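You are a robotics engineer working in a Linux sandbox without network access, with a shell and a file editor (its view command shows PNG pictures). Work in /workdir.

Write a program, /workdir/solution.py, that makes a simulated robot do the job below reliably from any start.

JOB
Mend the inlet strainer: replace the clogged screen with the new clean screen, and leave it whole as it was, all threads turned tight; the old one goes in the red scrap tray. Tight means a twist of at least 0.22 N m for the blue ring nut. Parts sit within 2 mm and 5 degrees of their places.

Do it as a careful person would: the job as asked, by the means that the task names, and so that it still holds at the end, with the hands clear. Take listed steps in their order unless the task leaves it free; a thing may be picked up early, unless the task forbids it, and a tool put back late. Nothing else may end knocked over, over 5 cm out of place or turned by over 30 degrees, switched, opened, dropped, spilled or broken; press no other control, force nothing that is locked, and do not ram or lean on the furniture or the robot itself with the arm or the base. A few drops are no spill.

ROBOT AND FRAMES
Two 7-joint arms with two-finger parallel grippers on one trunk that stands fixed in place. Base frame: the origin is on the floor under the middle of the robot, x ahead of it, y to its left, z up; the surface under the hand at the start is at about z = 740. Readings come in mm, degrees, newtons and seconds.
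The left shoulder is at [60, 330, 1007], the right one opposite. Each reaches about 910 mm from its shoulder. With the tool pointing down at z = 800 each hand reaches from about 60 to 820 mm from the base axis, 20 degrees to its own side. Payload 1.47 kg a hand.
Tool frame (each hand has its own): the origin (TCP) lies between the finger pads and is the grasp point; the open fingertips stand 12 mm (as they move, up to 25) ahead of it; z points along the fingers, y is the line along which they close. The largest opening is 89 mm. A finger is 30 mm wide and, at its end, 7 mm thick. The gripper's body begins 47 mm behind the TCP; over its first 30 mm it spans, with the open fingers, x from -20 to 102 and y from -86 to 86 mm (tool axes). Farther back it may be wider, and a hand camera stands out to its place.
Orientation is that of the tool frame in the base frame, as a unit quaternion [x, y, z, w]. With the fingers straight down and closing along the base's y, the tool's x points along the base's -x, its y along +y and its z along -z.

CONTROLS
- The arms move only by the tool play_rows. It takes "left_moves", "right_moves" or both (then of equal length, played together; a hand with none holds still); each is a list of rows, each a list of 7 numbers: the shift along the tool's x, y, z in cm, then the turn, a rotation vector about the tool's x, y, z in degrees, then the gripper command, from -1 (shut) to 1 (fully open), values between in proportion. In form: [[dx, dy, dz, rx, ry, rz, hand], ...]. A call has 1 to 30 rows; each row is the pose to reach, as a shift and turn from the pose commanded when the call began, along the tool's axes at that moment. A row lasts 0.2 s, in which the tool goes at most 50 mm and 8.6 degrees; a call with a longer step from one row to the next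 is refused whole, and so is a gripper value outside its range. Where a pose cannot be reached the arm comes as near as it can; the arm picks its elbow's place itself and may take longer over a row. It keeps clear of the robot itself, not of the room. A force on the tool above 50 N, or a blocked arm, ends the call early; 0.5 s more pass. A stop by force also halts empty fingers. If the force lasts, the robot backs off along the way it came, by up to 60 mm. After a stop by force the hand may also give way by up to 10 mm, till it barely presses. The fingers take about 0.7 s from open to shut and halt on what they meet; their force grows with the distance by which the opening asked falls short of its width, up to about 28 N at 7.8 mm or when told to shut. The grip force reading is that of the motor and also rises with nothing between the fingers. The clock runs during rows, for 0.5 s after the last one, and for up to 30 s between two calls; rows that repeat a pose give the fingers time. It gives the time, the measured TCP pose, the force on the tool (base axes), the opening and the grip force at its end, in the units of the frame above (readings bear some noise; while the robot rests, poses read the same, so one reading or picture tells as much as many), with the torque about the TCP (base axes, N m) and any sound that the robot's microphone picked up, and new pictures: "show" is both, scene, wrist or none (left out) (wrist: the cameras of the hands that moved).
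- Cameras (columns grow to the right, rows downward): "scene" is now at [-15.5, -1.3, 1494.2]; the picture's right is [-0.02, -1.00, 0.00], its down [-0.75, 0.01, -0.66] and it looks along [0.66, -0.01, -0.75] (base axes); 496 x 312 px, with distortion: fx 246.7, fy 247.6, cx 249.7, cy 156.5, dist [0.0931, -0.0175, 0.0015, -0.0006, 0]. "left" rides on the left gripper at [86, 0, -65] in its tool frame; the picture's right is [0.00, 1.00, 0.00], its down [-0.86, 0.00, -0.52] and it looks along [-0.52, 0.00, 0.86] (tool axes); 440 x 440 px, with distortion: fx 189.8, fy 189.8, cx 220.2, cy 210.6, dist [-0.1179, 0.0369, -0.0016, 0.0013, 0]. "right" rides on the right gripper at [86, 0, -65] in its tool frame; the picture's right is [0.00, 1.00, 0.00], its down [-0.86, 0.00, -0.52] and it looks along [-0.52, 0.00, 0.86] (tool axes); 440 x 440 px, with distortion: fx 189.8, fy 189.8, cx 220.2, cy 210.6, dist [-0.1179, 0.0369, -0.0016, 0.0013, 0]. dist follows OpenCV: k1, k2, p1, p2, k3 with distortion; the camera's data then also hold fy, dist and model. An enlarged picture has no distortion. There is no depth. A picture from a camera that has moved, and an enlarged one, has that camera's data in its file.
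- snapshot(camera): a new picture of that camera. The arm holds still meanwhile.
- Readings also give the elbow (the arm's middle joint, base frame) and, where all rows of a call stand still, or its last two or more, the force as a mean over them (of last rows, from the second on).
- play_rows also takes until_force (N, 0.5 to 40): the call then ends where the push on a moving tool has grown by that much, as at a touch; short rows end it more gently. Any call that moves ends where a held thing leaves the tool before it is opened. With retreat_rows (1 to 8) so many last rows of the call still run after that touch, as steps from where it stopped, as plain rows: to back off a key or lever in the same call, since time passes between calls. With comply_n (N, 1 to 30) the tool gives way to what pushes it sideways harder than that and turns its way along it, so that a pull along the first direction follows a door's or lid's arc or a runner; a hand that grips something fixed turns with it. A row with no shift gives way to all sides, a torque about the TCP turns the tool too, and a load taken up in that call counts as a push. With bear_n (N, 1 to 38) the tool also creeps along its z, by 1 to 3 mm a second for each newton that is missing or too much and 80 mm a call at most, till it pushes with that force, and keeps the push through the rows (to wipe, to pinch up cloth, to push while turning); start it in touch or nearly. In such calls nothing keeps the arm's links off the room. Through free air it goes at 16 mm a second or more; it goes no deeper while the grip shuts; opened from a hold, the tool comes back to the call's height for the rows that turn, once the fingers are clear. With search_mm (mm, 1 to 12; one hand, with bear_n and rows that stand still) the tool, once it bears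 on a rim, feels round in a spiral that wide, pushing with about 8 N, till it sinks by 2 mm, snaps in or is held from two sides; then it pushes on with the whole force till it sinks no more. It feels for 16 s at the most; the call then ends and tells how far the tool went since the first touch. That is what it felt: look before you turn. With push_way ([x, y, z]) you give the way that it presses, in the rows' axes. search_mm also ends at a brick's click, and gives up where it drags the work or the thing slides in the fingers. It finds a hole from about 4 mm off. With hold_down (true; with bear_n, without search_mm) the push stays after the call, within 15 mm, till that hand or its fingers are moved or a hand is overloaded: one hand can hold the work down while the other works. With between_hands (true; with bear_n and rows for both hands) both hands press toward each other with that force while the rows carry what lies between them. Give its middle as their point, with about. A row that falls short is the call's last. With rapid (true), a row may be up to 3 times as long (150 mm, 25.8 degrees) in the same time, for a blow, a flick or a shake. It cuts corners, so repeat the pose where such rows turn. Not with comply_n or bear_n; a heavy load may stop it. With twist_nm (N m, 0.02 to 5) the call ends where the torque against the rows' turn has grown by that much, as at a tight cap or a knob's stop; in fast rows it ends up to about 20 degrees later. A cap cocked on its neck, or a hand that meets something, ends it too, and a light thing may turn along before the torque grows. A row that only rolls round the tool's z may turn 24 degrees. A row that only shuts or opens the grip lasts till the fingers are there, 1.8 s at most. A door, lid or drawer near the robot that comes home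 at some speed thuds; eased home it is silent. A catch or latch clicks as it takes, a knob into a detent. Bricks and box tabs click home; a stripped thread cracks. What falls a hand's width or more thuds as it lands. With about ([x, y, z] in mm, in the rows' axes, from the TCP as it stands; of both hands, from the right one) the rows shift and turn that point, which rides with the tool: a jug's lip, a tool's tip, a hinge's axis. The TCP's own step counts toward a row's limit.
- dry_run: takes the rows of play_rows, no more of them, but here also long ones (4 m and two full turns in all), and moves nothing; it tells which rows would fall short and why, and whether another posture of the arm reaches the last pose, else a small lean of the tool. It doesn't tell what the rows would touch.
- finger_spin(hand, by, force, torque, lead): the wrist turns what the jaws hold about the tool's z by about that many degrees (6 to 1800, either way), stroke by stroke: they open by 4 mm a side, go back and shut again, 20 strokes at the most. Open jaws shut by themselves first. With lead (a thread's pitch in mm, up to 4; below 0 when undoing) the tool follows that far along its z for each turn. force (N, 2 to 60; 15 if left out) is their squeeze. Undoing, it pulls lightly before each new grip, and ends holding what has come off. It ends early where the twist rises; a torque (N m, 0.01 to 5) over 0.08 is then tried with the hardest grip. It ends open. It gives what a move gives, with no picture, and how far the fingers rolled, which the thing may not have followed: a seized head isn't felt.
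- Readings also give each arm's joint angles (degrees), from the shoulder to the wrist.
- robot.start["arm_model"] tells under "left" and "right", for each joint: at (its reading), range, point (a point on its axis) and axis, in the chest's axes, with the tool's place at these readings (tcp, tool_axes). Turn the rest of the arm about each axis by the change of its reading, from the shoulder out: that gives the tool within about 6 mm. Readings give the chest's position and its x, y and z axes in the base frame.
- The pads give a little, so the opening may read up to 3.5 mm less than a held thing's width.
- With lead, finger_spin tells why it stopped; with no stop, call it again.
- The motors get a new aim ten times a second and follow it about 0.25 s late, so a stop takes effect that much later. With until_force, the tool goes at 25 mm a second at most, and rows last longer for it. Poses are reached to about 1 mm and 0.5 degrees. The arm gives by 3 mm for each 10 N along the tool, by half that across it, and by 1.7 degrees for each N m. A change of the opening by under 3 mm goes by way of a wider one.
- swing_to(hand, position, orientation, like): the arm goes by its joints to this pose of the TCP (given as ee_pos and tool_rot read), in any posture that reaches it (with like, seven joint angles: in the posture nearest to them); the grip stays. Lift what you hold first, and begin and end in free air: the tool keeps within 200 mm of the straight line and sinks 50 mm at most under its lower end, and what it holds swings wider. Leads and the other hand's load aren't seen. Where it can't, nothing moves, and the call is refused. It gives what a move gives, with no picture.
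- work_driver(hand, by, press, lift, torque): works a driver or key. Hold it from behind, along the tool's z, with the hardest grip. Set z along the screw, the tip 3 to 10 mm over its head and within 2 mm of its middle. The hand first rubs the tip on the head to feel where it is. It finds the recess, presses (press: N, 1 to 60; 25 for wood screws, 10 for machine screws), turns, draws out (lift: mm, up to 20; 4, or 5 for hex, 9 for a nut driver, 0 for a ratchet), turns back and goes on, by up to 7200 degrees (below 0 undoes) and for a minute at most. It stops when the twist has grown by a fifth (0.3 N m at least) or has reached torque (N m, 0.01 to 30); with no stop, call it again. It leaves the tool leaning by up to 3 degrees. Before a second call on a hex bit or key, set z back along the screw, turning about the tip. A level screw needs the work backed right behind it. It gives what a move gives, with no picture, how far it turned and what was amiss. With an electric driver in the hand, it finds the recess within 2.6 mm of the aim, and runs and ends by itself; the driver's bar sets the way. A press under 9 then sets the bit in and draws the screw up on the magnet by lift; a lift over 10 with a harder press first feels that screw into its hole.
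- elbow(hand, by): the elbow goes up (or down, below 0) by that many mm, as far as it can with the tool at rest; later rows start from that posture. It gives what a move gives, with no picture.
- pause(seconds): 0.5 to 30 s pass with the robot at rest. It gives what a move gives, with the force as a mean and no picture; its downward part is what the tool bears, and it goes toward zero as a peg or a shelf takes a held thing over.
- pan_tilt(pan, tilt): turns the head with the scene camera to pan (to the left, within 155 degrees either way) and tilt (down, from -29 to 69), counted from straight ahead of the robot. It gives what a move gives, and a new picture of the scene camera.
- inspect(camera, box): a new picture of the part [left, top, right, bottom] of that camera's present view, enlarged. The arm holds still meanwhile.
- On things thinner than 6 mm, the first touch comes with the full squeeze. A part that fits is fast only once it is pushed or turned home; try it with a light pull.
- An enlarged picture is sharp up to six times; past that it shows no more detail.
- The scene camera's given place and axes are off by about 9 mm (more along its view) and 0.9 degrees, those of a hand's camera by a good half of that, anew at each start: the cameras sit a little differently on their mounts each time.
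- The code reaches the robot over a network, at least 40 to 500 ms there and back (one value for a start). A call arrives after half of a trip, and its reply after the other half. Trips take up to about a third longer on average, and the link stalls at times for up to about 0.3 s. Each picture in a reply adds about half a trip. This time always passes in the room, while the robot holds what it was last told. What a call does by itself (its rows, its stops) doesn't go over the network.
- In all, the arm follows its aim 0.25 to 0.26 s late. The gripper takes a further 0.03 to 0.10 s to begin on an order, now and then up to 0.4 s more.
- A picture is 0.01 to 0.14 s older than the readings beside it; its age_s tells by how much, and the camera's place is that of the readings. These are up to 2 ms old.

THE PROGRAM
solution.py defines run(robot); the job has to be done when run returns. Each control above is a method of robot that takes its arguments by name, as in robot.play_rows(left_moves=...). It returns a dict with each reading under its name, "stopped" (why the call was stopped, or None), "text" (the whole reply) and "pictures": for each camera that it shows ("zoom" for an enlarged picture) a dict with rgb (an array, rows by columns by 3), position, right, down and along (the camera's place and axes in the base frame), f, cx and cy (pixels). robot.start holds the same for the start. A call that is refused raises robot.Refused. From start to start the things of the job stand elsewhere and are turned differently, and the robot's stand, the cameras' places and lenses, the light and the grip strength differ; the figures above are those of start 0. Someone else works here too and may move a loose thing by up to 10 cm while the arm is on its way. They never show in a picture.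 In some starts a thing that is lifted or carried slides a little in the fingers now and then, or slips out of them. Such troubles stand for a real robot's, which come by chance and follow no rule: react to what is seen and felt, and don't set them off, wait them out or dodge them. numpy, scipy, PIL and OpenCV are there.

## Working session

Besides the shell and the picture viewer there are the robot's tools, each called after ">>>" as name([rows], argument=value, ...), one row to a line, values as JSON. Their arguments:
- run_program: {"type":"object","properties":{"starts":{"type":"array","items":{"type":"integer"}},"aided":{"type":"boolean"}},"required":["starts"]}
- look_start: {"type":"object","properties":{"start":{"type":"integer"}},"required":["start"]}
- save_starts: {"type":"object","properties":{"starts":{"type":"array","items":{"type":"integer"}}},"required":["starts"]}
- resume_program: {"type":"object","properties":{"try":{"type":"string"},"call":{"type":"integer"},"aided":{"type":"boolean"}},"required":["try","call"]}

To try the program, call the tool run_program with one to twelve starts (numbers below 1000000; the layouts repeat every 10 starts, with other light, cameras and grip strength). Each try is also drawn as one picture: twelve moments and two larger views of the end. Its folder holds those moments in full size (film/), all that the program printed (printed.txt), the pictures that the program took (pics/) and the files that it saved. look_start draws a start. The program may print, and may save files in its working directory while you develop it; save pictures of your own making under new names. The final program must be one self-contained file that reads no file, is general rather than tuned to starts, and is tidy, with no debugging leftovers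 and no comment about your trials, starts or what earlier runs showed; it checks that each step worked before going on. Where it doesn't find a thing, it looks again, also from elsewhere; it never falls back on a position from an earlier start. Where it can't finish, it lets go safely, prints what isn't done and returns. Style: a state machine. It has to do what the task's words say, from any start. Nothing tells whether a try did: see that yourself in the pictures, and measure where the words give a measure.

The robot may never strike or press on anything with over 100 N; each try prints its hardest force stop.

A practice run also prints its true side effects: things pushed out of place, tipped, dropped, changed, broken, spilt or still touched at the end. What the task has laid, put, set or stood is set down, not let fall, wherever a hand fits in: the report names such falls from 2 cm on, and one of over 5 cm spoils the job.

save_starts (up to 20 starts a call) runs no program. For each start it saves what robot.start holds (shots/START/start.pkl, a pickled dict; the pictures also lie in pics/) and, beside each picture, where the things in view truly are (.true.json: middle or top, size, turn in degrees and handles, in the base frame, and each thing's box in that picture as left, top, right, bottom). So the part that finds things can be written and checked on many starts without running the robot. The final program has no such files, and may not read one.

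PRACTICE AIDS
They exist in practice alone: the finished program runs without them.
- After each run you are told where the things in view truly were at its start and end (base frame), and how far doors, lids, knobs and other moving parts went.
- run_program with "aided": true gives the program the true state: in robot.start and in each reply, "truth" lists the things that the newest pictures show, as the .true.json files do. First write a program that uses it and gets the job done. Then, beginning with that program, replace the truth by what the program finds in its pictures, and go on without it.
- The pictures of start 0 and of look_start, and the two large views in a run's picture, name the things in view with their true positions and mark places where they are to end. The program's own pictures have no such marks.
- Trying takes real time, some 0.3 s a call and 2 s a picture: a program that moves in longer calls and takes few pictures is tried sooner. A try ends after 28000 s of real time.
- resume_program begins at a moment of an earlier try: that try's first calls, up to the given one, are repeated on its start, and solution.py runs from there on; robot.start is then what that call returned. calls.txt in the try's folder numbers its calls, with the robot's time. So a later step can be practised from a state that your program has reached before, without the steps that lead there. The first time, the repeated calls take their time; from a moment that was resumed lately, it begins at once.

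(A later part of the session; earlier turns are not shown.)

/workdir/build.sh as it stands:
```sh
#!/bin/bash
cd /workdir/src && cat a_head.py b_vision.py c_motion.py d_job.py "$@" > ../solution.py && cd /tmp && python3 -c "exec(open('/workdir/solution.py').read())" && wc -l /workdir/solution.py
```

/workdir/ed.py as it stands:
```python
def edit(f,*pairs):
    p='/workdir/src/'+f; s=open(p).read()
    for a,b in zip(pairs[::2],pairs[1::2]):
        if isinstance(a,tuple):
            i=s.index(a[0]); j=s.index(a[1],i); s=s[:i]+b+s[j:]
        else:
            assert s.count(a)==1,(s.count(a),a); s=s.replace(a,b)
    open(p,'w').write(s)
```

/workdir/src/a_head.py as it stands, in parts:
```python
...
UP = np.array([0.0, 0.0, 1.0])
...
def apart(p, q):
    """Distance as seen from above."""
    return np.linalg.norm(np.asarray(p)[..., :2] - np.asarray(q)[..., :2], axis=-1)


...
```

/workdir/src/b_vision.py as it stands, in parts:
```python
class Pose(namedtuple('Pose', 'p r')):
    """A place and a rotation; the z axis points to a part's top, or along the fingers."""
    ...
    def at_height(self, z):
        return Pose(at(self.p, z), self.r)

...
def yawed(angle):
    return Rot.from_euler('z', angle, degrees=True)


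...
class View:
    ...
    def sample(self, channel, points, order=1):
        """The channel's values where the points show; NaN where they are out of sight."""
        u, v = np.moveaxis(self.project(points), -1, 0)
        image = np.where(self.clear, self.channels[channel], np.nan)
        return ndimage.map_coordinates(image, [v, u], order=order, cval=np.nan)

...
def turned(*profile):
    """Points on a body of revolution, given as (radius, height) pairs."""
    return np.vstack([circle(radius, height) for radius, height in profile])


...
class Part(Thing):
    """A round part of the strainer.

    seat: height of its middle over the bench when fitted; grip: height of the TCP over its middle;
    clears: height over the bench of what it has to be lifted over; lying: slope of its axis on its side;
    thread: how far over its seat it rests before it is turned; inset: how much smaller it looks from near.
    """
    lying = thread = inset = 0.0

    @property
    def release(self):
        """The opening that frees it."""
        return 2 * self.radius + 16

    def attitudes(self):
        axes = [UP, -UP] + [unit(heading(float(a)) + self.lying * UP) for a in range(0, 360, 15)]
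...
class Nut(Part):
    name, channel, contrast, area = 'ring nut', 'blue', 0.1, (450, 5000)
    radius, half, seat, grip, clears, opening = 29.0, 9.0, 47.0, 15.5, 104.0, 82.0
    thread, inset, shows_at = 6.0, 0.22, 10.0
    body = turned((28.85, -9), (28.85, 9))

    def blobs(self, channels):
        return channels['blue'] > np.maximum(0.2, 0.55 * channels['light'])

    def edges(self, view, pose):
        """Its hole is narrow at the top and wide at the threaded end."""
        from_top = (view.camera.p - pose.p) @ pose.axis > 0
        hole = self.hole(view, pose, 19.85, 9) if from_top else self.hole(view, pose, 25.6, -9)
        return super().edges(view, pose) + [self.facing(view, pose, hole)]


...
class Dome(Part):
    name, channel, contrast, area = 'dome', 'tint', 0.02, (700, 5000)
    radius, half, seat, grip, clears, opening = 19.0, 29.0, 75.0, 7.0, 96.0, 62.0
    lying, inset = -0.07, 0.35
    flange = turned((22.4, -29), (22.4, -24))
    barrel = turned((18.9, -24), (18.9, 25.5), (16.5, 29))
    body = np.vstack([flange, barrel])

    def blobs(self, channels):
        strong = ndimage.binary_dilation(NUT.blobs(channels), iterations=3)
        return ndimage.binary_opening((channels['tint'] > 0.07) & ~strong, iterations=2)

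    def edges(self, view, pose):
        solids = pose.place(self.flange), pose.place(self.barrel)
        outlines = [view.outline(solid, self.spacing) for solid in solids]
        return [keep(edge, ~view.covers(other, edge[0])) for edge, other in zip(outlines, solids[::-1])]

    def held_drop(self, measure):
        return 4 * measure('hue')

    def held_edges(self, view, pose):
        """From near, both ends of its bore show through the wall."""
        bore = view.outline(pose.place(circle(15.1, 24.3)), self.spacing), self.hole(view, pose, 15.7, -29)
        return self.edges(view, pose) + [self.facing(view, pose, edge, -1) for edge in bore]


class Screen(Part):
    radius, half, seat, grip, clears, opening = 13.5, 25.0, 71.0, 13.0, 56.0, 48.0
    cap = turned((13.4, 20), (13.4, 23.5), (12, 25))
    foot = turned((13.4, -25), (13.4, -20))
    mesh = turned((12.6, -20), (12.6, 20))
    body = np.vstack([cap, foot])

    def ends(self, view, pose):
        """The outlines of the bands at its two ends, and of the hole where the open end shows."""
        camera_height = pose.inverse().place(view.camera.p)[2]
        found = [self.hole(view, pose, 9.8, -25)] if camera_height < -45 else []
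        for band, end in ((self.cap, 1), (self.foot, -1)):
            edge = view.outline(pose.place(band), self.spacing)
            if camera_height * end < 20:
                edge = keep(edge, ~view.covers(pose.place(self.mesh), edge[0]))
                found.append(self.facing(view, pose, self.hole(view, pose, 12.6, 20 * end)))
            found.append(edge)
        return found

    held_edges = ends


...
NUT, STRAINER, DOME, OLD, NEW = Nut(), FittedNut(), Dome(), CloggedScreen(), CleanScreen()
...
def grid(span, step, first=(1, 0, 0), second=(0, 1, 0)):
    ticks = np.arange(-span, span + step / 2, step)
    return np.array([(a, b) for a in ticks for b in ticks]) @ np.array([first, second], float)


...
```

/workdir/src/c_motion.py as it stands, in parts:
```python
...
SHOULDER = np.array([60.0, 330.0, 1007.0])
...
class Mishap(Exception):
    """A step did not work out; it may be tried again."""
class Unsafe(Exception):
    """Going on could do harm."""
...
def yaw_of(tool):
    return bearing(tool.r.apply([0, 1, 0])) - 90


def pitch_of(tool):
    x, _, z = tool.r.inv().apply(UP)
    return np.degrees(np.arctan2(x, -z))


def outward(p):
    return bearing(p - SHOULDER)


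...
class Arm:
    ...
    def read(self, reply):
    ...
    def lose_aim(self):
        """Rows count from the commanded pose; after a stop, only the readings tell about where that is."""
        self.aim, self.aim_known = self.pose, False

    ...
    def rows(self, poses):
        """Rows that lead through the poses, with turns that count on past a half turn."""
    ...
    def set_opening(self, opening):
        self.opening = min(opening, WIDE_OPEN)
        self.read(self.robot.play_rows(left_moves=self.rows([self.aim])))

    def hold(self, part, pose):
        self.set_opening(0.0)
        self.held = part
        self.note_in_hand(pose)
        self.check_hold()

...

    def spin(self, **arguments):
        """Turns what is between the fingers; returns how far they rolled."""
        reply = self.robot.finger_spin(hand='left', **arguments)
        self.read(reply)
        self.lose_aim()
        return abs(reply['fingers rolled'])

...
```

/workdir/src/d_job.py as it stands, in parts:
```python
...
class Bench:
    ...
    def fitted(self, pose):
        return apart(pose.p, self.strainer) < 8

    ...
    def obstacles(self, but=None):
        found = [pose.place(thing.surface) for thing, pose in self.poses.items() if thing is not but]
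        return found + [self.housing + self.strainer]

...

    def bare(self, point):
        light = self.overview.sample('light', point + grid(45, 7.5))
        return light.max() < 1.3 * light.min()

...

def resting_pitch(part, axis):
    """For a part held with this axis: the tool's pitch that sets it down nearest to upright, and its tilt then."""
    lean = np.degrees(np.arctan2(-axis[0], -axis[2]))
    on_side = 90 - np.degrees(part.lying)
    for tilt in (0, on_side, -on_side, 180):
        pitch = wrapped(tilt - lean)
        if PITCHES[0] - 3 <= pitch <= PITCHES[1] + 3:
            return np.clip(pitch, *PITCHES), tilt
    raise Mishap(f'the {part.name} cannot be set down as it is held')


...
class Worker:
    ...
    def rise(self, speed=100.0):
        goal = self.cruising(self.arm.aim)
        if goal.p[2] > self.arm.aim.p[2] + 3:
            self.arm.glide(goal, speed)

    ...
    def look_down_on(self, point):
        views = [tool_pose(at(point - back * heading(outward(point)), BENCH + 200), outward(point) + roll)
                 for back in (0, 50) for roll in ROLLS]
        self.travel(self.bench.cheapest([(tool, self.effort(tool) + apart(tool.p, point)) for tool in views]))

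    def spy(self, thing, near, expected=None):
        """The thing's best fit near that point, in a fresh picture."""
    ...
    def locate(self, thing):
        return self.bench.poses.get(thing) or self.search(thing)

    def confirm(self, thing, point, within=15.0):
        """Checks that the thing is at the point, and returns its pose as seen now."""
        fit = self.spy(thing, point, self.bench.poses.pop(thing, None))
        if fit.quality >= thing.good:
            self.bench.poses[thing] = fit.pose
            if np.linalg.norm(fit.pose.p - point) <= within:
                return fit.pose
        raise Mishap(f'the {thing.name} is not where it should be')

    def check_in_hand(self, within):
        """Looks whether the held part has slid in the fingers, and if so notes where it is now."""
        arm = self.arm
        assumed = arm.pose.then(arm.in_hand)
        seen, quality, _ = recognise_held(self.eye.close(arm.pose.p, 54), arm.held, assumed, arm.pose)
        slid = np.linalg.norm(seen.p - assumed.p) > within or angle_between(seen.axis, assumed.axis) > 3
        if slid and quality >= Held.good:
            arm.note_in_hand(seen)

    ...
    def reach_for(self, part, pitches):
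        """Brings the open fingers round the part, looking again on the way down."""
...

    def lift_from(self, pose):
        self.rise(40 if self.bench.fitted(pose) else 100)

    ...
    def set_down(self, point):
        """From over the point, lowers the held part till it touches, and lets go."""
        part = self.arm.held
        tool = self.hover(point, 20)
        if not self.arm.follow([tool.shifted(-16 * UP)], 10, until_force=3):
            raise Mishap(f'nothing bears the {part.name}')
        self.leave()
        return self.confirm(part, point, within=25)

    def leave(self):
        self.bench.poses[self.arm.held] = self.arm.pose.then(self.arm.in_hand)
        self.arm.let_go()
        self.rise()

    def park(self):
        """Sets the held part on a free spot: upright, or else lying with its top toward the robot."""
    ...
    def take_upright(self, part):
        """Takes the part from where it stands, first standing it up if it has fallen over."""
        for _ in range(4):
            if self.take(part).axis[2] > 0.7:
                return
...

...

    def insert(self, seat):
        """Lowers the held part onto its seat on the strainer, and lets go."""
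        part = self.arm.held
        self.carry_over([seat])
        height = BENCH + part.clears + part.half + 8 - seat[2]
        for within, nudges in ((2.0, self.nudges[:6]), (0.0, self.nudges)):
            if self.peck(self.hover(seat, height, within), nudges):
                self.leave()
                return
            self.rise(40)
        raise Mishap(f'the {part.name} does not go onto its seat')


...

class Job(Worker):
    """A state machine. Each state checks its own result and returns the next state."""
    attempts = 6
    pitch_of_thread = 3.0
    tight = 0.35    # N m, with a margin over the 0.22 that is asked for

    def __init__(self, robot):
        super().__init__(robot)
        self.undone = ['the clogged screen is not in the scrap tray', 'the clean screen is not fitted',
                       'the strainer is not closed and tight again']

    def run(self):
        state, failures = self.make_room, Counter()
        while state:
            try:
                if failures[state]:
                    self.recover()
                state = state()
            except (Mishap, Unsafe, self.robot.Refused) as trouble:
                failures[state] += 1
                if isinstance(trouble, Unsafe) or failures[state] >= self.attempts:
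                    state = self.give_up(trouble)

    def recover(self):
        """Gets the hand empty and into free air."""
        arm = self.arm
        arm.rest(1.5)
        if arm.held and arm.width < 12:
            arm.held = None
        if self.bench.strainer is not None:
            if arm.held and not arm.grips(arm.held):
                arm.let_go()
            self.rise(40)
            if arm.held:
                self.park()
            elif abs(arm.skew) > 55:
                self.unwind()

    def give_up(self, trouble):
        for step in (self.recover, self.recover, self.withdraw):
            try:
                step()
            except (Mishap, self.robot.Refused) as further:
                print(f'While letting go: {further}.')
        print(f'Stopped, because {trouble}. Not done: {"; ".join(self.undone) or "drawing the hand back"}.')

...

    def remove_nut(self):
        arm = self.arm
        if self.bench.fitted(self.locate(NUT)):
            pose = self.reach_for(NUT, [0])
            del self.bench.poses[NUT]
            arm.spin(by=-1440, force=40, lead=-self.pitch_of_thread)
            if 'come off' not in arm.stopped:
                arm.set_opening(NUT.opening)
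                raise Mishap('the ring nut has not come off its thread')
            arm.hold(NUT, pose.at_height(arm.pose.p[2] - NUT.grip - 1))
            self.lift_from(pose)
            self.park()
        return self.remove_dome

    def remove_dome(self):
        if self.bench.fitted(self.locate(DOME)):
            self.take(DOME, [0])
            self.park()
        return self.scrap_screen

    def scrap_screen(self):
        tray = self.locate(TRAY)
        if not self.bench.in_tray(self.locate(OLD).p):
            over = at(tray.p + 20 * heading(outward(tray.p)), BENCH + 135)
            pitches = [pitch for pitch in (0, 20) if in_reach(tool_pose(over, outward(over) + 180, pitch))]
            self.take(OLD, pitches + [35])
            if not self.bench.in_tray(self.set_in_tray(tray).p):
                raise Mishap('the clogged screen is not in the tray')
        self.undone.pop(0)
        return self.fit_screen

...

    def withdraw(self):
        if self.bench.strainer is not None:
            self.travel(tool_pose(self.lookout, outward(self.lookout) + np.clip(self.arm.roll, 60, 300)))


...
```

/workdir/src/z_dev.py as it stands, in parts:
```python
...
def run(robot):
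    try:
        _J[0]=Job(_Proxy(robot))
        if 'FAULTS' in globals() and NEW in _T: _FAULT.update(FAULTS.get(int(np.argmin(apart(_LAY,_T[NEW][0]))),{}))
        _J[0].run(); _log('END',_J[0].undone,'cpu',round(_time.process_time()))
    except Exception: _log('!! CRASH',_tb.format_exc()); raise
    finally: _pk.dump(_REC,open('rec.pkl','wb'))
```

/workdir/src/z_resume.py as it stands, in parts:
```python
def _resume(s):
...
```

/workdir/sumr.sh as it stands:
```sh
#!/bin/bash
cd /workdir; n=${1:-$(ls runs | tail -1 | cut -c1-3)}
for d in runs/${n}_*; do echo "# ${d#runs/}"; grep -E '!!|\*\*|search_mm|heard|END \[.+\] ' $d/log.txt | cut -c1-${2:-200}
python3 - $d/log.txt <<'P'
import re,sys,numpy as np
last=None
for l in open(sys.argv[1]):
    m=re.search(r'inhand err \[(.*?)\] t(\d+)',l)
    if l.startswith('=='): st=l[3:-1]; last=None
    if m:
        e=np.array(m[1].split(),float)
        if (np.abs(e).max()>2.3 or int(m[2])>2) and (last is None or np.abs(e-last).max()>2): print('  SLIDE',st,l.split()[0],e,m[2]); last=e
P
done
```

View /workdir/v/m.png

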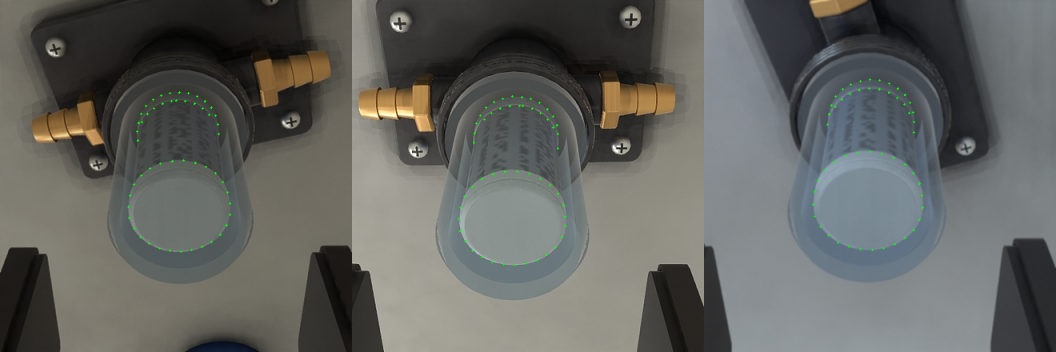

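```bash
cd /workdir && python3 - <<'E'
from ed import edit
edit('b_vision.py',
('    seat: height of its middle','    lying = thread'),'''    seat: height of its middle over the bench when fitted; play: how far off that it may look when fitted;
    thread: how far over its seat it rests before it is turned; clears: height of what it is lifted over;
    grip: height of the TCP over its middle; lying: slope of its axis when on its side;
    inset: how much smaller it looks from near.
    """
''',
"thread, inset, shows_at = 6.0, 0.22, 10.0","play, thread, inset, shows_at = 4.0, 6.0, 0.22, 10.0",
"lying, inset = -0.07, 0.35","play, lying, inset = 2.5, -0.07, 0.35",
"    cap = turned(","    play = 3.0\n    cap = turned(")
edit('d_job.py',
('    def bare(self','def resting_pitch'),'''    def bare(self, point, span):
        light = self.overview.sample('light', point + grid(span, 7.5))
        return light.max() < 1.3 * light.min()

    def free_places(self, nearest, farthest):
        """The best bare spots within a range of distances from the shoulder: near the strainer, yet roomy."""
        others = np.vstack(self.obstacles())
        places = [p for p in self.strainer + grid(340, 20)
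                  if p[0] <= self.strainer[0] + 40 and nearest < apart(p, SHOULDER) < farthest and self.bare(p, 45)]
        return sorted(places, key=lambda p: apart(p, self.strainer) + 5 * max(0, 120 - apart(others, p).min())
                      - 60 * self.bare(p, 75))[:12]


''',
('    def confirm(self','    def check_in_hand'),'''    def shows(self, thing, point, within):
        """Whether a fresh picture shows the thing at the point. Notes its pose as seen now."""
        fit = self.spy(thing, point, self.bench.poses.pop(thing, None))
        if fit.quality < thing.good:
            return False
        self.bench.poses[thing] = fit.pose
        return np.linalg.norm(fit.pose.p - point) <= within

    def confirm(self, thing, point, within=15.0):
        if not self.shows(thing, point, within):
            raise Mishap(f'the {thing.name} is not where it should be')
        return self.bench.poses[thing]

    def sits(self, part):
        """Whether a look from above shows the part put on the strainer."""
        if apart(self.arm.pose.p, self.bench.strainer) > 20 or abs(pitch_of(self.arm.pose)) > 5:
            self.look_down_on(self.bench.strainer)
        return self.shows(part, self.bench.seat(part) + part.thread * UP, part.play)

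''',
"BENCH + 200), outward(point) + roll)","BENCH + 160), outward(point) + roll)",
"""    def lift_from(self""",'''    def unscrew(self):
        """Undoes the nut and lifts it off."""
        arm = self.arm
        pose = self.reach_for(NUT, [0])
        del self.bench.poses[NUT]
        arm.spin(by=-1440, force=40, lead=-NUT.lead)
        if 'come off' not in arm.stopped:
            arm.set_opening(NUT.opening)
            raise Mishap('the ring nut has not come off its thread')
        arm.hold(NUT, pose.at_height(arm.pose.p[2] - NUT.grip - 1))
        self.lift_from(pose)

    def lift_from(self''',
"""    def insert(self, seat):
        \"\"\"Lowers the held part onto its seat on the strainer, and lets go.\"\"\"
        part = self.arm.held
""","""    def insert(self):
        \"\"\"Lowers the held part onto the strainer, lets go, and checks how it sits.\"\"\"
        part = self.arm.held
        seat = self.bench.seat(part) + part.thread * UP
""",
"""                self.leave()
                return
            self.rise(40)
        raise Mishap(f'the {part.name} does not go onto its seat')""","""                self.leave()
                break
            self.rise(40)
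        if self.arm.held or not self.sits(part):
            raise Mishap(f'the {part.name} does not go onto its seat')""",
('class Job(Worker)','    def recover'),'''class Job(Worker):
    """A state machine. Each state checks its own result and returns the next state."""
    attempts = 6    # for each state
    torque = 0.35   # N m, with a margin over the 0.22 that is asked for

    def __init__(self, robot):
        super().__init__(robot)
        self.retrying = False
        self.done = {'scrapping the clogged screen': False, 'fitting the clean screen': False,
                     'closing the strainer tight': False}

    def run(self):
        state, visits = self.make_room, Counter()
        while state:
            visits[state] += 1
            try:
                if visits[state] > self.attempts:
                    raise Unsafe('the same step keeps coming undone')
                if self.retrying:
                    self.recover()
                state, self.retrying = state(), False
            except (Mishap, Unsafe, self.robot.Refused) as trouble:
                self.retrying = True
                if isinstance(trouble, Unsafe) or visits[state] >= self.attempts:
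                    state = self.give_up(trouble)

''',
"""        print(f'Stopped, because {trouble}. Not done: {"; ".join(self.undone) or "drawing the hand back"}.')""",
"""        undone = [step for step, done in self.done.items() if not done] or ['drawing the hand back']
        print(f'Stopped, because {trouble}. Not done: {"; ".join(undone)}.')""",
('    def remove_nut','    def remove_dome'),'''    def remove_nut(self):
        if self.bench.fitted(self.locate(NUT)):
            self.unscrew()
            self.park()
        return self.remove_dome

''',
('        self.undone.pop(0)\n        return self.fit_screen','    def withdraw'),'''        self.done['scrapping the clogged screen'] = True
        return self.fit_screen

    def fit_screen(self):
        self.done['fitting the clean screen'] = False
        self.take_upright(NEW)
        self.insert()
        self.done['fitting the clean screen'] = True
        return self.fit_dome

    def fit_dome(self):
        if self.retrying and not self.sits(NEW):
            return self.remove_dome
        self.take_upright(DOME)
        self.insert()
        return self.fit_nut if self.sits(NEW) else self.remove_dome

    def fit_nut(self):
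        self.take_upright(NUT)
        self.insert()
        return self.tighten

    def tighten(self):
        arm, seat = self.arm, self.bench.seat(NUT)
        if not self.bench.fitted(self.locate(NUT)):
            return self.fit_nut
        self.reach_for(NUT, [0])
        arm.spin(by=1440, force=30, lead=NUT.lead, torque=self.torque)
        firm = 'rose to the torque' in arm.stopped
        arm.set_opening(NUT.opening)
        self.rise()
        home = self.confirm(NUT, seat).p[2] < seat[2] + 1.8
        if firm and not home:
            self.unscrew()
            self.insert()
        if not (firm and home):
            raise Mishap('the ring nut is not tight on its seat')
        self.done['closing the strainer tight'] = True
        return self.withdraw

''')
edit('b_vision.py',"play, thread, inset, shows_at = 4.0, 6.0, 0.22, 10.0\n","play, thread, inset, shows_at = 4.0, 6.0, 0.22, 10.0\n    lead = 3.0\n")
edit('c_motion.py',('    def spin(self','    def rest'),'''    def spin(self, **arguments):
        self.read(self.robot.finger_spin(hand='left', **arguments))
        self.lose_aim()

''')
edit('z_dev.py',"_J[0].undone","[k for k,v in _J[0].done.items() if not v]")
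E
./build.sh z_dev.py
```

```text
1424 /workdir/solution.py
```

>>> run_program(starts=[99], aided=true)

```text
start 99: the program ran to its end; ended at 350 s after 169 calls; force stops 0; side effects: none; picture: runs/029_start99/film.png
truly, at the start (base frame, mm): clean screen middle [500.0, 177.0, 765.0], turned 19.0 degrees; clear strainer dome middle [600.0, 160.0, 815.0], turned -90.0 degrees; blue ring nut middle [600.0, 160.0, 787.0], turned -90.0 degrees; clogged screen middle [600.0, 160.0, 811.0], turned -90.0 degrees; red scrap tray top [492.0, -8.0, 744.0], turned -24.0 degrees; red scrap tray middle [492.0, -8.0, 757.0], turned -24.0 degrees
truly, at the end (base frame, mm): clean screen middle [601.0, 160.0, 811.0], turned 21.0 degrees; clear strainer dome middle [600.0, 160.0, 815.0], turned -89.0 degrees; blue ring nut middle [600.0, 160.0, 787.0], turned 41.0 degrees; clogged screen middle [493.0, -8.0, 769.0], turned -111.0 degrees; red scrap tray top [492.0, -8.0, 744.0], turned -24.0 degrees; red scrap tray middle [492.0, -8.0, 757.0], turned -24.0 degrees; strainer leaflet middle [849.0, 294.0, 873.0], turned -84.0 degrees
```

```bash
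cd /workdir && tail -9 runs/029_start99/log.txt | cut -c1-160; cat > src/z_exp.py <<'E'
TRY,CALL,STATE='029_start99',166,'probe'
def _probe(s):
    a=s.arm; s.reach_for(NUT,[0]); a.set_opening(0); base=a.aim
    for ang in [0,-0.5,-1,-1.5,-2,-3,-1,0,1,2,3,4,5,6,8,10,13,16]:
        p=Pose(base.p,yawed(ang)*base.r)
        r=s.robot.play_rows(left_moves=a.rows([p]*3),show='wrist'); a.aim=p; a.read(r)
        print(ang,round(yaw_of(a.pose)-yaw_of(base),1),r['left_ft_torque'][2],_T[NUT][2],end=' | ')
    a.set_opening(82); s.rise()
Job.probe=_probe
E
./build.sh z_dev.py z_resume.py z_exp.py
```

```text
   162 play_ until_force 294.8 [599.9 160.2 808.4] y-43 p0.1 J142 f [-1.  -0.3  0.1] w 81.7   
   163 finge 343.0 [599.3 159.9 803.9] y-171 p-0.1 J26 f [-1.   0.9  0.6] w 71.8  the twist at the wrist rose to the torque asked for ['fingers rolled: 699.0', 
   164 play_ 344.1 [599.4 159.9 803.9] y-171 p-0.1 J26 f [0.6 0.  0.5] w 81.7   
   165 play_ 346.3 [599.1 159.8 887.1] y-171 p-0.0 J26 f [-0.4  0.5  0.4] w 81.7   
  spy ring nut [600.  160.3 787. ] -> True [599.8 160.  787.3] 0 q 1.0 [0.17, 1.0] err [-0.2 -0.   0.3]
== withdraw
   168 play_ 349.4 [479.6 120.3 999.7] y-180 p0.3 J26 f [-0.3 -0.4  0.7] w 81.7   
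   169 swing 350.4 [480.  120.5 999.6] y-180 p0.2 J26 f [ 0.6 -1.   0.3] w 81.7   
END [] cpu 16
1450 /workdir/solution.py
```

>>> resume_program(try="029_start99", call=166, aided=true)

```text
start 99: the program ran to its end; ended at 387 s after 30 calls; force stops 0; side effects: none; picture: runs/030_start99/film.png
truly, at the start (base frame, mm): clean screen middle [500.0, 177.0, 765.0], turned 19.0 degrees; clear strainer dome middle [600.0, 160.0, 815.0], turned -90.0 degrees; blue ring nut middle [600.0, 160.0, 787.0], turned -90.0 degrees; clogged screen middle [600.0, 160.0, 811.0], turned -90.0 degrees; red scrap tray top [492.0, -8.0, 744.0], turned -24.0 degrees; red scrap tray middle [492.0, -8.0, 757.0], turned -24.0 degrees
truly, at the end (base frame, mm): clean screen middle [601.0, 160.0, 811.0], turned 21.0 degrees; clear strainer dome middle [600.0, 160.0, 815.0], turned -89.0 degrees; blue ring nut middle [600.0, 160.0, 787.0], turned 57.0 degrees; clogged screen middle [493.0, -8.0, 769.0], turned -111.0 degrees; red scrap tray top [492.0, -8.0, 744.0], turned -24.0 degrees; red scrap tray middle [492.0, -8.0, 757.0], turned -24.0 degrees; strainer leaflet middle [849.0, 294.0, 873.0], turned -84.0 degrees
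0 -0.1 -0.01 41.0 | -0.5 -0.1 0.24 41.0 | -1 -0.4 0.37 41.0 | -1.5 -0.9 0.34 41.0 | -2 -1.2 0.37 40.0 | -3 -2.4 0.36 39.0 | -1 -1.7 -0.4 40.0 | 0 -0.9 -0.34 41.0 | 1 0.4 -0.4 42.0 | 2 1.3 -0.37 43.0 | 3 2.2 -0.33 44.0 | 4 3.3 -0.33 45.0 | 5 4.5 -0.34 46.0 | 6 5.4 -0.32 47.0 | 8 7.4 -0.27 49.0 | 10 9.5 -0.25 51.0 | 13 12.5 -0.18 54.0 | 16 15.9 -0.2 57.0 |
```

```bash
cd /workdir && ./build.sh z_dev.py
```

```text
1424 /workdir/solution.py
```

>>> run_program(starts=[100,101,102,103,104,105,106,107,108,109,111,119], aided=true)

```text
start 100: the program ran to its end; ended at 376 s after 167 calls; force stops 0; side effects: none; picture: runs/031_start100/film.png
truly, at the start (base frame, mm): clean screen middle [563.0, 168.0, 765.0], turned -14.0 degrees; clear strainer dome middle [650.0, 160.0, 815.0], turned -90.0 degrees; blue ring nut middle [650.0, 160.0, 787.0], turned -90.0 degrees; clogged screen middle [650.0, 160.0, 811.0], turned -90.0 degrees; red scrap tray top [724.0, -39.0, 744.0], turned -103.0 degrees; red scrap tray middle [724.0, -39.0, 757.0], turned -103.0 degrees
truly, at the end (base frame, mm): clean screen middle [650.0, 160.0, 811.0], turned -12.0 degrees; clear strainer dome middle [650.0, 160.0, 815.0], turned -170.0 degrees; blue ring nut middle [650.0, 160.0, 787.0], turned 39.0 degrees; clogged screen middle [725.0, -40.0, 769.0], turned 127.0 degrees; red scrap tray top [724.0, -39.0, 744.0], turned -103.0 degrees; red scrap tray middle [724.0, -39.0, 757.0], turned -103.0 degrees

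start 101: the program ran to its end; ended at 386 s after 163 calls; force stops 0; side effects: none; picture: runs/031_start101/film.png
truly, at the start (base frame, mm): clean screen middle [561.0, 27.0, 765.0], turned 38.0 degrees; clear strainer dome middle [600.0, 110.0, 815.0], turned -90.0 degrees; blue ring nut middle [600.0, 110.0, 787.0], turned -90.0 degrees; clogged screen middle [600.0, 110.0, 811.0], turned -90.0 degrees; red scrap tray top [760.0, -83.0, 744.0], turned -72.0 degrees; strainer leaflet middle [798.0, 235.0, 873.0], turned -100.0 degrees
truly, at the end (base frame, mm): clean screen middle [600.0, 110.0, 811.0], turned 47.0 degrees; clear strainer dome middle [599.0, 109.0, 815.0], turned -90.0 degrees; blue ring nut middle [600.0, 110.0, 787.0], turned 41.0 degrees; clogged screen middle [761.0, -83.0, 769.0], turned 162.0 degrees; red scrap tray top [760.0, -83.0, 744.0], turned -72.0 degrees; strainer leaflet middle [798.0, 235.0, 873.0], turned -100.0 degrees; red scrap tray middle [760.0, -83.0, 757.0], turned -72.0 degrees

start 102: the program ran to its end; ended at 348 s after 175 calls; force stops 0; side effects: none; picture: runs/031_start102/film.png
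truly, at the start (base frame, mm): clean screen middle [681.0, 241.0, 765.0], turned 104.0 degrees; clear strainer dome middle [600.0, 160.0, 815.0], turned -90.0 degrees; blue ring nut middle [600.0, 160.0, 787.0], turned -90.0 degrees; clogged screen middle [600.0, 160.0, 811.0], turned -90.0 degrees; red scrap tray top [557.0, -11.0, 744.0], turned -109.0 degrees; red scrap tray middle [557.0, -11.0, 757.0], turned -109.0 degrees
truly, at the end (base frame, mm): clean screen middle [599.0, 160.0, 811.0], turned 94.0 degrees; clear strainer dome middle [600.0, 160.0, 815.0], turned -91.0 degrees; blue ring nut middle [600.0, 160.0, 787.0], turned 58.0 degrees; clogged screen middle [556.0, -12.0, 769.0], turned -117.0 degrees; red scrap tray top [558.0, -11.0, 744.0], turned -109.0 degrees; red scrap tray middle [558.0, -11.0, 757.0], turned -109.0 degrees; strainer leaflet middle [887.0, 111.0, 873.0], turned -97.0 degrees

start 103: the program ran to its end; ended at 354 s after 159 calls; force stops 0; side effects: none; picture: runs/031_start103/film.png
truly, at the start (base frame, mm): clean screen middle [533.0, 154.0, 765.0], turned -9.0 degrees; clear strainer dome middle [650.0, 110.0, 815.0], turned -90.0 degrees; blue ring nut middle [650.0, 110.0, 787.0], turned -90.0 degrees; clogged screen middle [650.0, 110.0, 811.0], turned -90.0 degrees; red scrap tray top [612.0, -109.0, 744.0], turned -116.0 degrees; red scrap tray middle [612.0, -109.0, 757.0], turned -116.0 degrees
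truly, at the end (base frame, mm): clean screen middle [650.0, 109.0, 811.0], turned -9.0 degrees; clear strainer dome middle [650.0, 109.0, 815.0], turned -90.0 degrees; blue ring nut middle [650.0, 110.0, 787.0], turned 65.0 degrees; clogged screen middle [612.0, -108.0, 769.0], turned -168.0 degrees; red scrap tray top [612.0, -109.0, 744.0], turned -116.0 degrees; red scrap tray middle [612.0, -109.0, 757.0], turned -116.0 degrees

start 104: the program ran to its end; ended at 350 s after 172 calls; force stops 0; side effects: none; picture: runs/031_start104/film.png
truly, at the start (base frame, mm): clean screen middle [687.0, 61.0, 765.0], turned 70.0 degrees; clear strainer dome middle [700.0, 160.0, 815.0], turned -90.0 degrees; blue ring nut middle [700.0, 160.0, 787.0], turned -90.0 degrees; clogged screen middle [700.0, 160.0, 811.0], turned -90.0 degrees; red scrap tray top [697.0, -61.0, 744.0], turned 102.0 degrees
truly, at the end (base frame, mm): clean screen middle [700.0, 160.0, 811.0], turned 74.0 degrees; clear strainer dome middle [700.0, 160.0, 815.0], turned -89.0 degrees; blue ring nut middle [700.0, 160.0, 787.0], turned 53.0 degrees; clogged screen middle [697.0, -61.0, 769.0], turned -167.0 degrees; red scrap tray top [697.0, -61.0, 744.0], turned 102.0 degrees; red scrap tray middle [697.0, -61.0, 757.0], turned 102.0 degrees

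start 105: the program ran to its end; ended at 318 s after 159 calls; force stops 0; side effects: none; picture: runs/031_start105/film.png
truly, at the start (base frame, mm): clean screen middle [664.0, 182.0, 765.0], turned -133.0 degrees; clear strainer dome middle [650.0, 110.0, 815.0], turned -90.0 degrees; blue ring nut middle [650.0, 110.0, 787.0], turned -90.0 degrees; clogged screen middle [650.0, 110.0, 811.0], turned -90.0 degrees; red scrap tray top [562.0, -34.0, 744.0], turned 161.0 degrees; red scrap tray middle [562.0, -34.0, 757.0], turned 161.0 degrees
truly, at the end (base frame, mm): clean screen middle [650.0, 109.0, 811.0], turned -139.0 degrees; clear strainer dome middle [650.0, 109.0, 815.0], turned -90.0 degrees; blue ring nut middle [650.0, 110.0, 787.0], turned 16.0 degrees; clogged screen middle [562.0, -34.0, 769.0], turned -105.0 degrees; red scrap tray top [562.0, -34.0, 744.0], turned 161.0 degrees; red scrap tray middle [562.0, -34.0, 757.0], turned 161.0 degrees; strainer leaflet middle [860.0, 179.0, 873.0], turned -89.0 degrees

start 106: the program ran to its end; ended at 366 s after 181 calls; force stops 0; side effects: none; picture: runs/031_start106/film.png
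truly, at the start (base frame, mm): clean screen middle [588.0, -63.0, 765.0], turned -2.0 degrees; clear strainer dome middle [700.0, 110.0, 815.0], turned -90.0 degrees; blue ring nut middle [700.0, 110.0, 787.0], turned -90.0 degrees; clogged screen middle [700.0, 110.0, 811.0], turned -90.0 degrees; red scrap tray top [754.0, -84.0, 744.0], turned -102.0 degrees; red scrap tray middle [754.0, -84.0, 757.0], turned -102.0 degrees
truly, at the end (base frame, mm): clean screen middle [700.0, 110.0, 811.0], turned 16.0 degrees; clear strainer dome middle [700.0, 110.0, 815.0], turned -89.0 degrees; blue ring nut middle [700.0, 110.0, 787.0], turned 19.0 degrees; clogged screen middle [754.0, -84.0, 769.0], turned 178.0 degrees; red scrap tray top [754.0, -84.0, 744.0], turned -102.0 degrees; red scrap tray middle [754.0, -84.0, 757.0], turned -102.0 degrees

start 107: the program ran to its end; ended at 322 s after 161 calls; force stops 0; side effects: none; picture: runs/031_start107/film.png
truly, at the start (base frame, mm): clean screen middle [710.0, 42.0, 765.0], turned -64.0 degrees; clear strainer dome middle [600.0, 110.0, 815.0], turned -90.0 degrees; blue ring nut middle [600.0, 110.0, 787.0], turned -90.0 degrees; clogged screen middle [600.0, 110.0, 811.0], turned -90.0 degrees; red scrap tray top [461.0, -74.0, 744.0], turned -101.0 degrees; red scrap tray middle [461.0, -74.0, 757.0], turned -101.0 degrees
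truly, at the end (base frame, mm): clean screen middle [600.0, 110.0, 811.0], turned -62.0 degrees; clear strainer dome middle [600.0, 110.0, 815.0], turned -89.0 degrees; blue ring nut middle [600.0, 110.0, 787.0], turned 57.0 degrees; clogged screen middle [460.0, -75.0, 769.0], turned -113.0 degrees; red scrap tray top [461.0, -74.0, 744.0], turned -101.0 degrees; red scrap tray middle [461.0, -74.0, 757.0], turned -101.0 degrees; strainer leaflet middle [896.0, 134.0, 873.0], turned -89.0 degrees

start 108: the program ran to its end; ended at 328 s after 159 calls; force stops 0; side effects: none; picture: runs/031_start108/film.png
truly, at the start (base frame, mm): clean screen middle [614.0, 66.0, 765.0], turned -11.0 degrees; clear strainer dome middle [650.0, 160.0, 815.0], turned -90.0 degrees; blue ring nut middle [650.0, 160.0, 787.0], turned -90.0 degrees; clogged screen middle [650.0, 160.0, 811.0], turned -90.0 degrees; red scrap tray top [657.0, -71.0, 744.0], turned -105.0 degrees; red scrap tray middle [657.0, -71.0, 757.0], turned -105.0 degrees; nozzle cap middle [570.0, 690.0, 751.0], turned -30.0 degrees
truly, at the end (base frame, mm): clean screen middle [650.0, 160.0, 811.0], turned -1.0 degrees; clear strainer dome middle [650.0, 160.0, 815.0], turned -91.0 degrees; blue ring nut middle [650.0, 160.0, 787.0], turned 58.0 degrees; clogged screen middle [658.0, -70.0, 769.0], turned -177.0 degrees; red scrap tray top [657.0, -71.0, 744.0], turned -105.0 degrees; red scrap tray middle [657.0, -71.0, 757.0], turned -105.0 degrees

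start 109: the program ran to its end; ended at 346 s after 160 calls; force stops 0; side effects: none; picture: runs/031_start109/film.png
truly, at the start (base frame, mm): clean screen middle [500.0, 177.0, 765.0], turned 19.0 degrees; clear strainer dome middle [600.0, 160.0, 815.0], turned -90.0 degrees; blue ring nut middle [600.0, 160.0, 787.0], turned -90.0 degrees; clogged screen middle [600.0, 160.0, 811.0], turned -90.0 degrees; red scrap tray top [492.0, -8.0, 744.0], turned -24.0 degrees; red scrap tray middle [492.0, -8.0, 757.0], turned -24.0 degrees
truly, at the end (base frame, mm): clean screen middle [600.0, 160.0, 811.0], turned 21.0 degrees; clear strainer dome middle [599.0, 160.0, 815.0], turned -91.0 degrees; blue ring nut middle [600.0, 160.0, 787.0], turned 35.0 degrees; clogged screen middle [492.0, -8.0, 769.0], turned -111.0 degrees; red scrap tray top [492.0, -8.0, 744.0], turned -24.0 degrees; red scrap tray middle [492.0, -8.0, 757.0], turned -24.0 degrees; strainer leaflet middle [849.0, 294.0, 873.0], turned -84.0 degrees

start 111: the program ran to its end; ended at 371 s after 163 calls; force stops 0; side effects: none; picture: runs/031_start111/film.png
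truly, at the start (base frame, mm): clean screen middle [561.0, 27.0, 765.0], turned 38.0 degrees; clear strainer dome middle [600.0, 110.0, 815.0], turned -90.0 degrees; blue ring nut middle [600.0, 110.0, 787.0], turned -90.0 degrees; clogged screen middle [600.0, 110.0, 811.0], turned -90.0 degrees; red scrap tray top [760.0, -83.0, 744.0], turned -72.0 degrees; strainer leaflet middle [798.0, 235.0, 873.0], turned -100.0 degrees; red scrap tray middle [760.0, -83.0, 757.0], turned -72.0 degrees
truly, at the end (base frame, mm): clean screen middle [600.0, 110.0, 811.0], turned 47.0 degrees; clear strainer dome middle [600.0, 110.0, 815.0], turned -91.0 degrees; blue ring nut middle [600.0, 110.0, 787.0], turned 37.0 degrees; clogged screen middle [760.0, -83.0, 769.0], turned 162.0 degrees; red scrap tray top [760.0, -83.0, 744.0], turned -72.0 degrees; strainer leaflet middle [798.0, 235.0, 873.0], turned -100.0 degrees; red scrap tray middle [760.0, -83.0, 757.0], turned -72.0 degrees

start 119: the program ran to its end; ended at 442 s after 178 calls; force stops 0; side effects: none; picture: runs/031_start119/film.png
truly, at the start (base frame, mm): clean screen middle [500.0, 177.0, 765.0], turned 19.0 degrees; clear strainer dome middle [600.0, 160.0, 815.0], turned -90.0 degrees; blue ring nut middle [600.0, 160.0, 787.0], turned -90.0 degrees; clogged screen middle [600.0, 160.0, 811.0], turned -90.0 degrees; red scrap tray top [492.0, -8.0, 744.0], turned -24.0 degrees; red scrap tray middle [492.0, -8.0, 757.0], turned -24.0 degrees
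truly, at the end (base frame, mm): clean screen middle [600.0, 160.0, 811.0], turned 21.0 degrees; clear strainer dome middle [600.0, 160.0, 815.0], turned -148.0 degrees; blue ring nut middle [600.0, 160.0, 787.0], turned 54.0 degrees; clogged screen middle [492.0, -7.0, 769.0], turned -111.0 degrees; red scrap tray top [492.0, -8.0, 744.0], turned -24.0 degrees; red scrap tray middle [492.0, -8.0, 757.0], turned -24.0 degrees; strainer leaflet middle [849.0, 294.0, 873.0], turned -84.0 degrees
```

```bash
cd /workdir && ./sumr.sh | cut -c1-150 | uniq -c
```

```text
      1 # 031_start100
      1   ** ADOPT ring nut [-0.7  0.  -1.8] 0.2 err [0.2 0.4 0. ]
      1 # 031_start101
      1   ** ADOPT ring nut [ 1.7  0.  -0.9] 0.2 err [-0.7 -0.3 -0.5]
      1   ** ADOPT dome [ 1.4 -0.  -1.9] 0.3 err [-1.5 -0.   0.1]
      1 # 031_start102
      1   ** MOVED dome [579. 340. 769.] [522. 345. 769.] 0
      1 !! MISHAP the dome is not where it should be
      1 # 031_start103
      1   ** ADOPT dome [ 1.5 -0.  -1.7] 0.1 err [-0.4  0.6  0. ]
      1 # 031_start104
      1   ** MOVED clean screen [687.  61. 765.] [763.  84. 765.] 0
      1 !! MISHAP the clean screen is not where it should be
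      1 # 031_start105
      1 # 031_start106
      1   ** ADOPT dome [0.6 0.  4.1] 0.0 err [-0.1  0.8 -0. ]
      1   ** ADOPT dome [0.4 0.  2.9] 0.4 err [-1.   0.4  0.7]
      1   ** PECKS dome 6 False gap 4.9
      1   ** ADOPT dome [0.1 0.  2.2] 0.1 err [-0.6 -0.1  0.2]
      1   ** ADOPT dome [ 0.   0.  -0.1] 0.0 err [-0.5 -0.4  0.4]
      1   SLIDE remove_dome 57 [0.2 0.4 4.3] 0
      1   SLIDE fit_dome 120 [-0.2 -0.1  3.9] 0
      1 # 031_start107
      1 # 031_start108
      1 # 031_start109
      1 # 031_start111
      1 # 031_start119
      1   ** PECKS dome 6 False gap 4.7
      1   ** ADOPT dome [-1.1  0.   2. ] 1.4 err [ 1.7 -0.1  1.1]
      1   ** ADOPT dome [0.1 0.  0.1] 0.2 err [1.1 0.5 0.1]
      1   ** PECKS ring nut 2 True gap 0.0
      1   SLIDE fit_dome 122 [-0.4  0.1  2.7] 0
```

```bash
cd /workdir && ls && cat build.sh && wc -l src/* && cat src/a_head.py
```

```text
aided1.py
build.sh
ed.py
kin.py
lib0.py
mont.py
pics
rec.py
runs
shots
slides.py
solution.py
src
src_old
start0
sumr.sh
t1.py
t2.py
t3.py
t4.py
t5.py
t_cal.py
t_h2.py
t_held.py
t_held2.py
t_k.py
t_sv.py
t_tray.py
t_v2.py
t_vis.py
v
#!/bin/bash
cd /workdir/src && cat a_head.py b_vision.py c_motion.py d_job.py "$@" > ../solution.py && cd /tmp && python3 -c "exec(open('/workdir/solution.py').read())" && wc -l /workdir/solution.py
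   52 src/a_head.py
  510 src/b_vision.py
  228 src/c_motion.py
  550 src/d_job.py
   84 src/z_dev.py
    9 src/z_exp.py
    2 src/z_fault.py
   17 src/z_resume.py
 1452 total
"""Replaces the clogged screen of the inlet strainer. Lengths are in mm, angles in degrees."""
from collections import Counter, namedtuple

import cv2
import numpy as np
from scipy import ndimage
from scipy.spatial.transform import Rotation as Rot

UP = np.array([0.0, 0.0, 1.0])
BENCH = 740.0


def unit(v):
    return v / np.linalg.norm(v, axis=-1, keepdims=True)


def at(p, z):
    return np.array([p[0], p[1], z], float)


def heading(angle):
    a = np.radians(angle)
    return np.stack([np.cos(a), np.sin(a), np.zeros_like(a)], -1)


def bearing(v):
    return np.degrees(np.arctan2(v[1], v[0]))


def wrapped(angle):
    return (angle + 180) % 360 - 180


def apart(p, q):
    """Distance as seen from above."""
    return np.linalg.norm(np.asarray(p)[..., :2] - np.asarray(q)[..., :2], axis=-1)


def angle_between(a, b):
    return np.degrees(np.arccos(np.clip(a @ b, -1, 1)))


def turn_onto(a, b):
    """The least rotation that takes the direction a to the direction b."""
    normal = np.cross(a, b)
    if np.linalg.norm(normal) < 1e-9:
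        normal = np.cross(a, [0.6, 0.8, 0.0])
    return Rot.from_rotvec(unit(normal) * angle_between(a, b), degrees=True)


def circle(radius, height, n=48):
    return heading(np.arange(n) * 360.0 / n) * radius + UP * height
```

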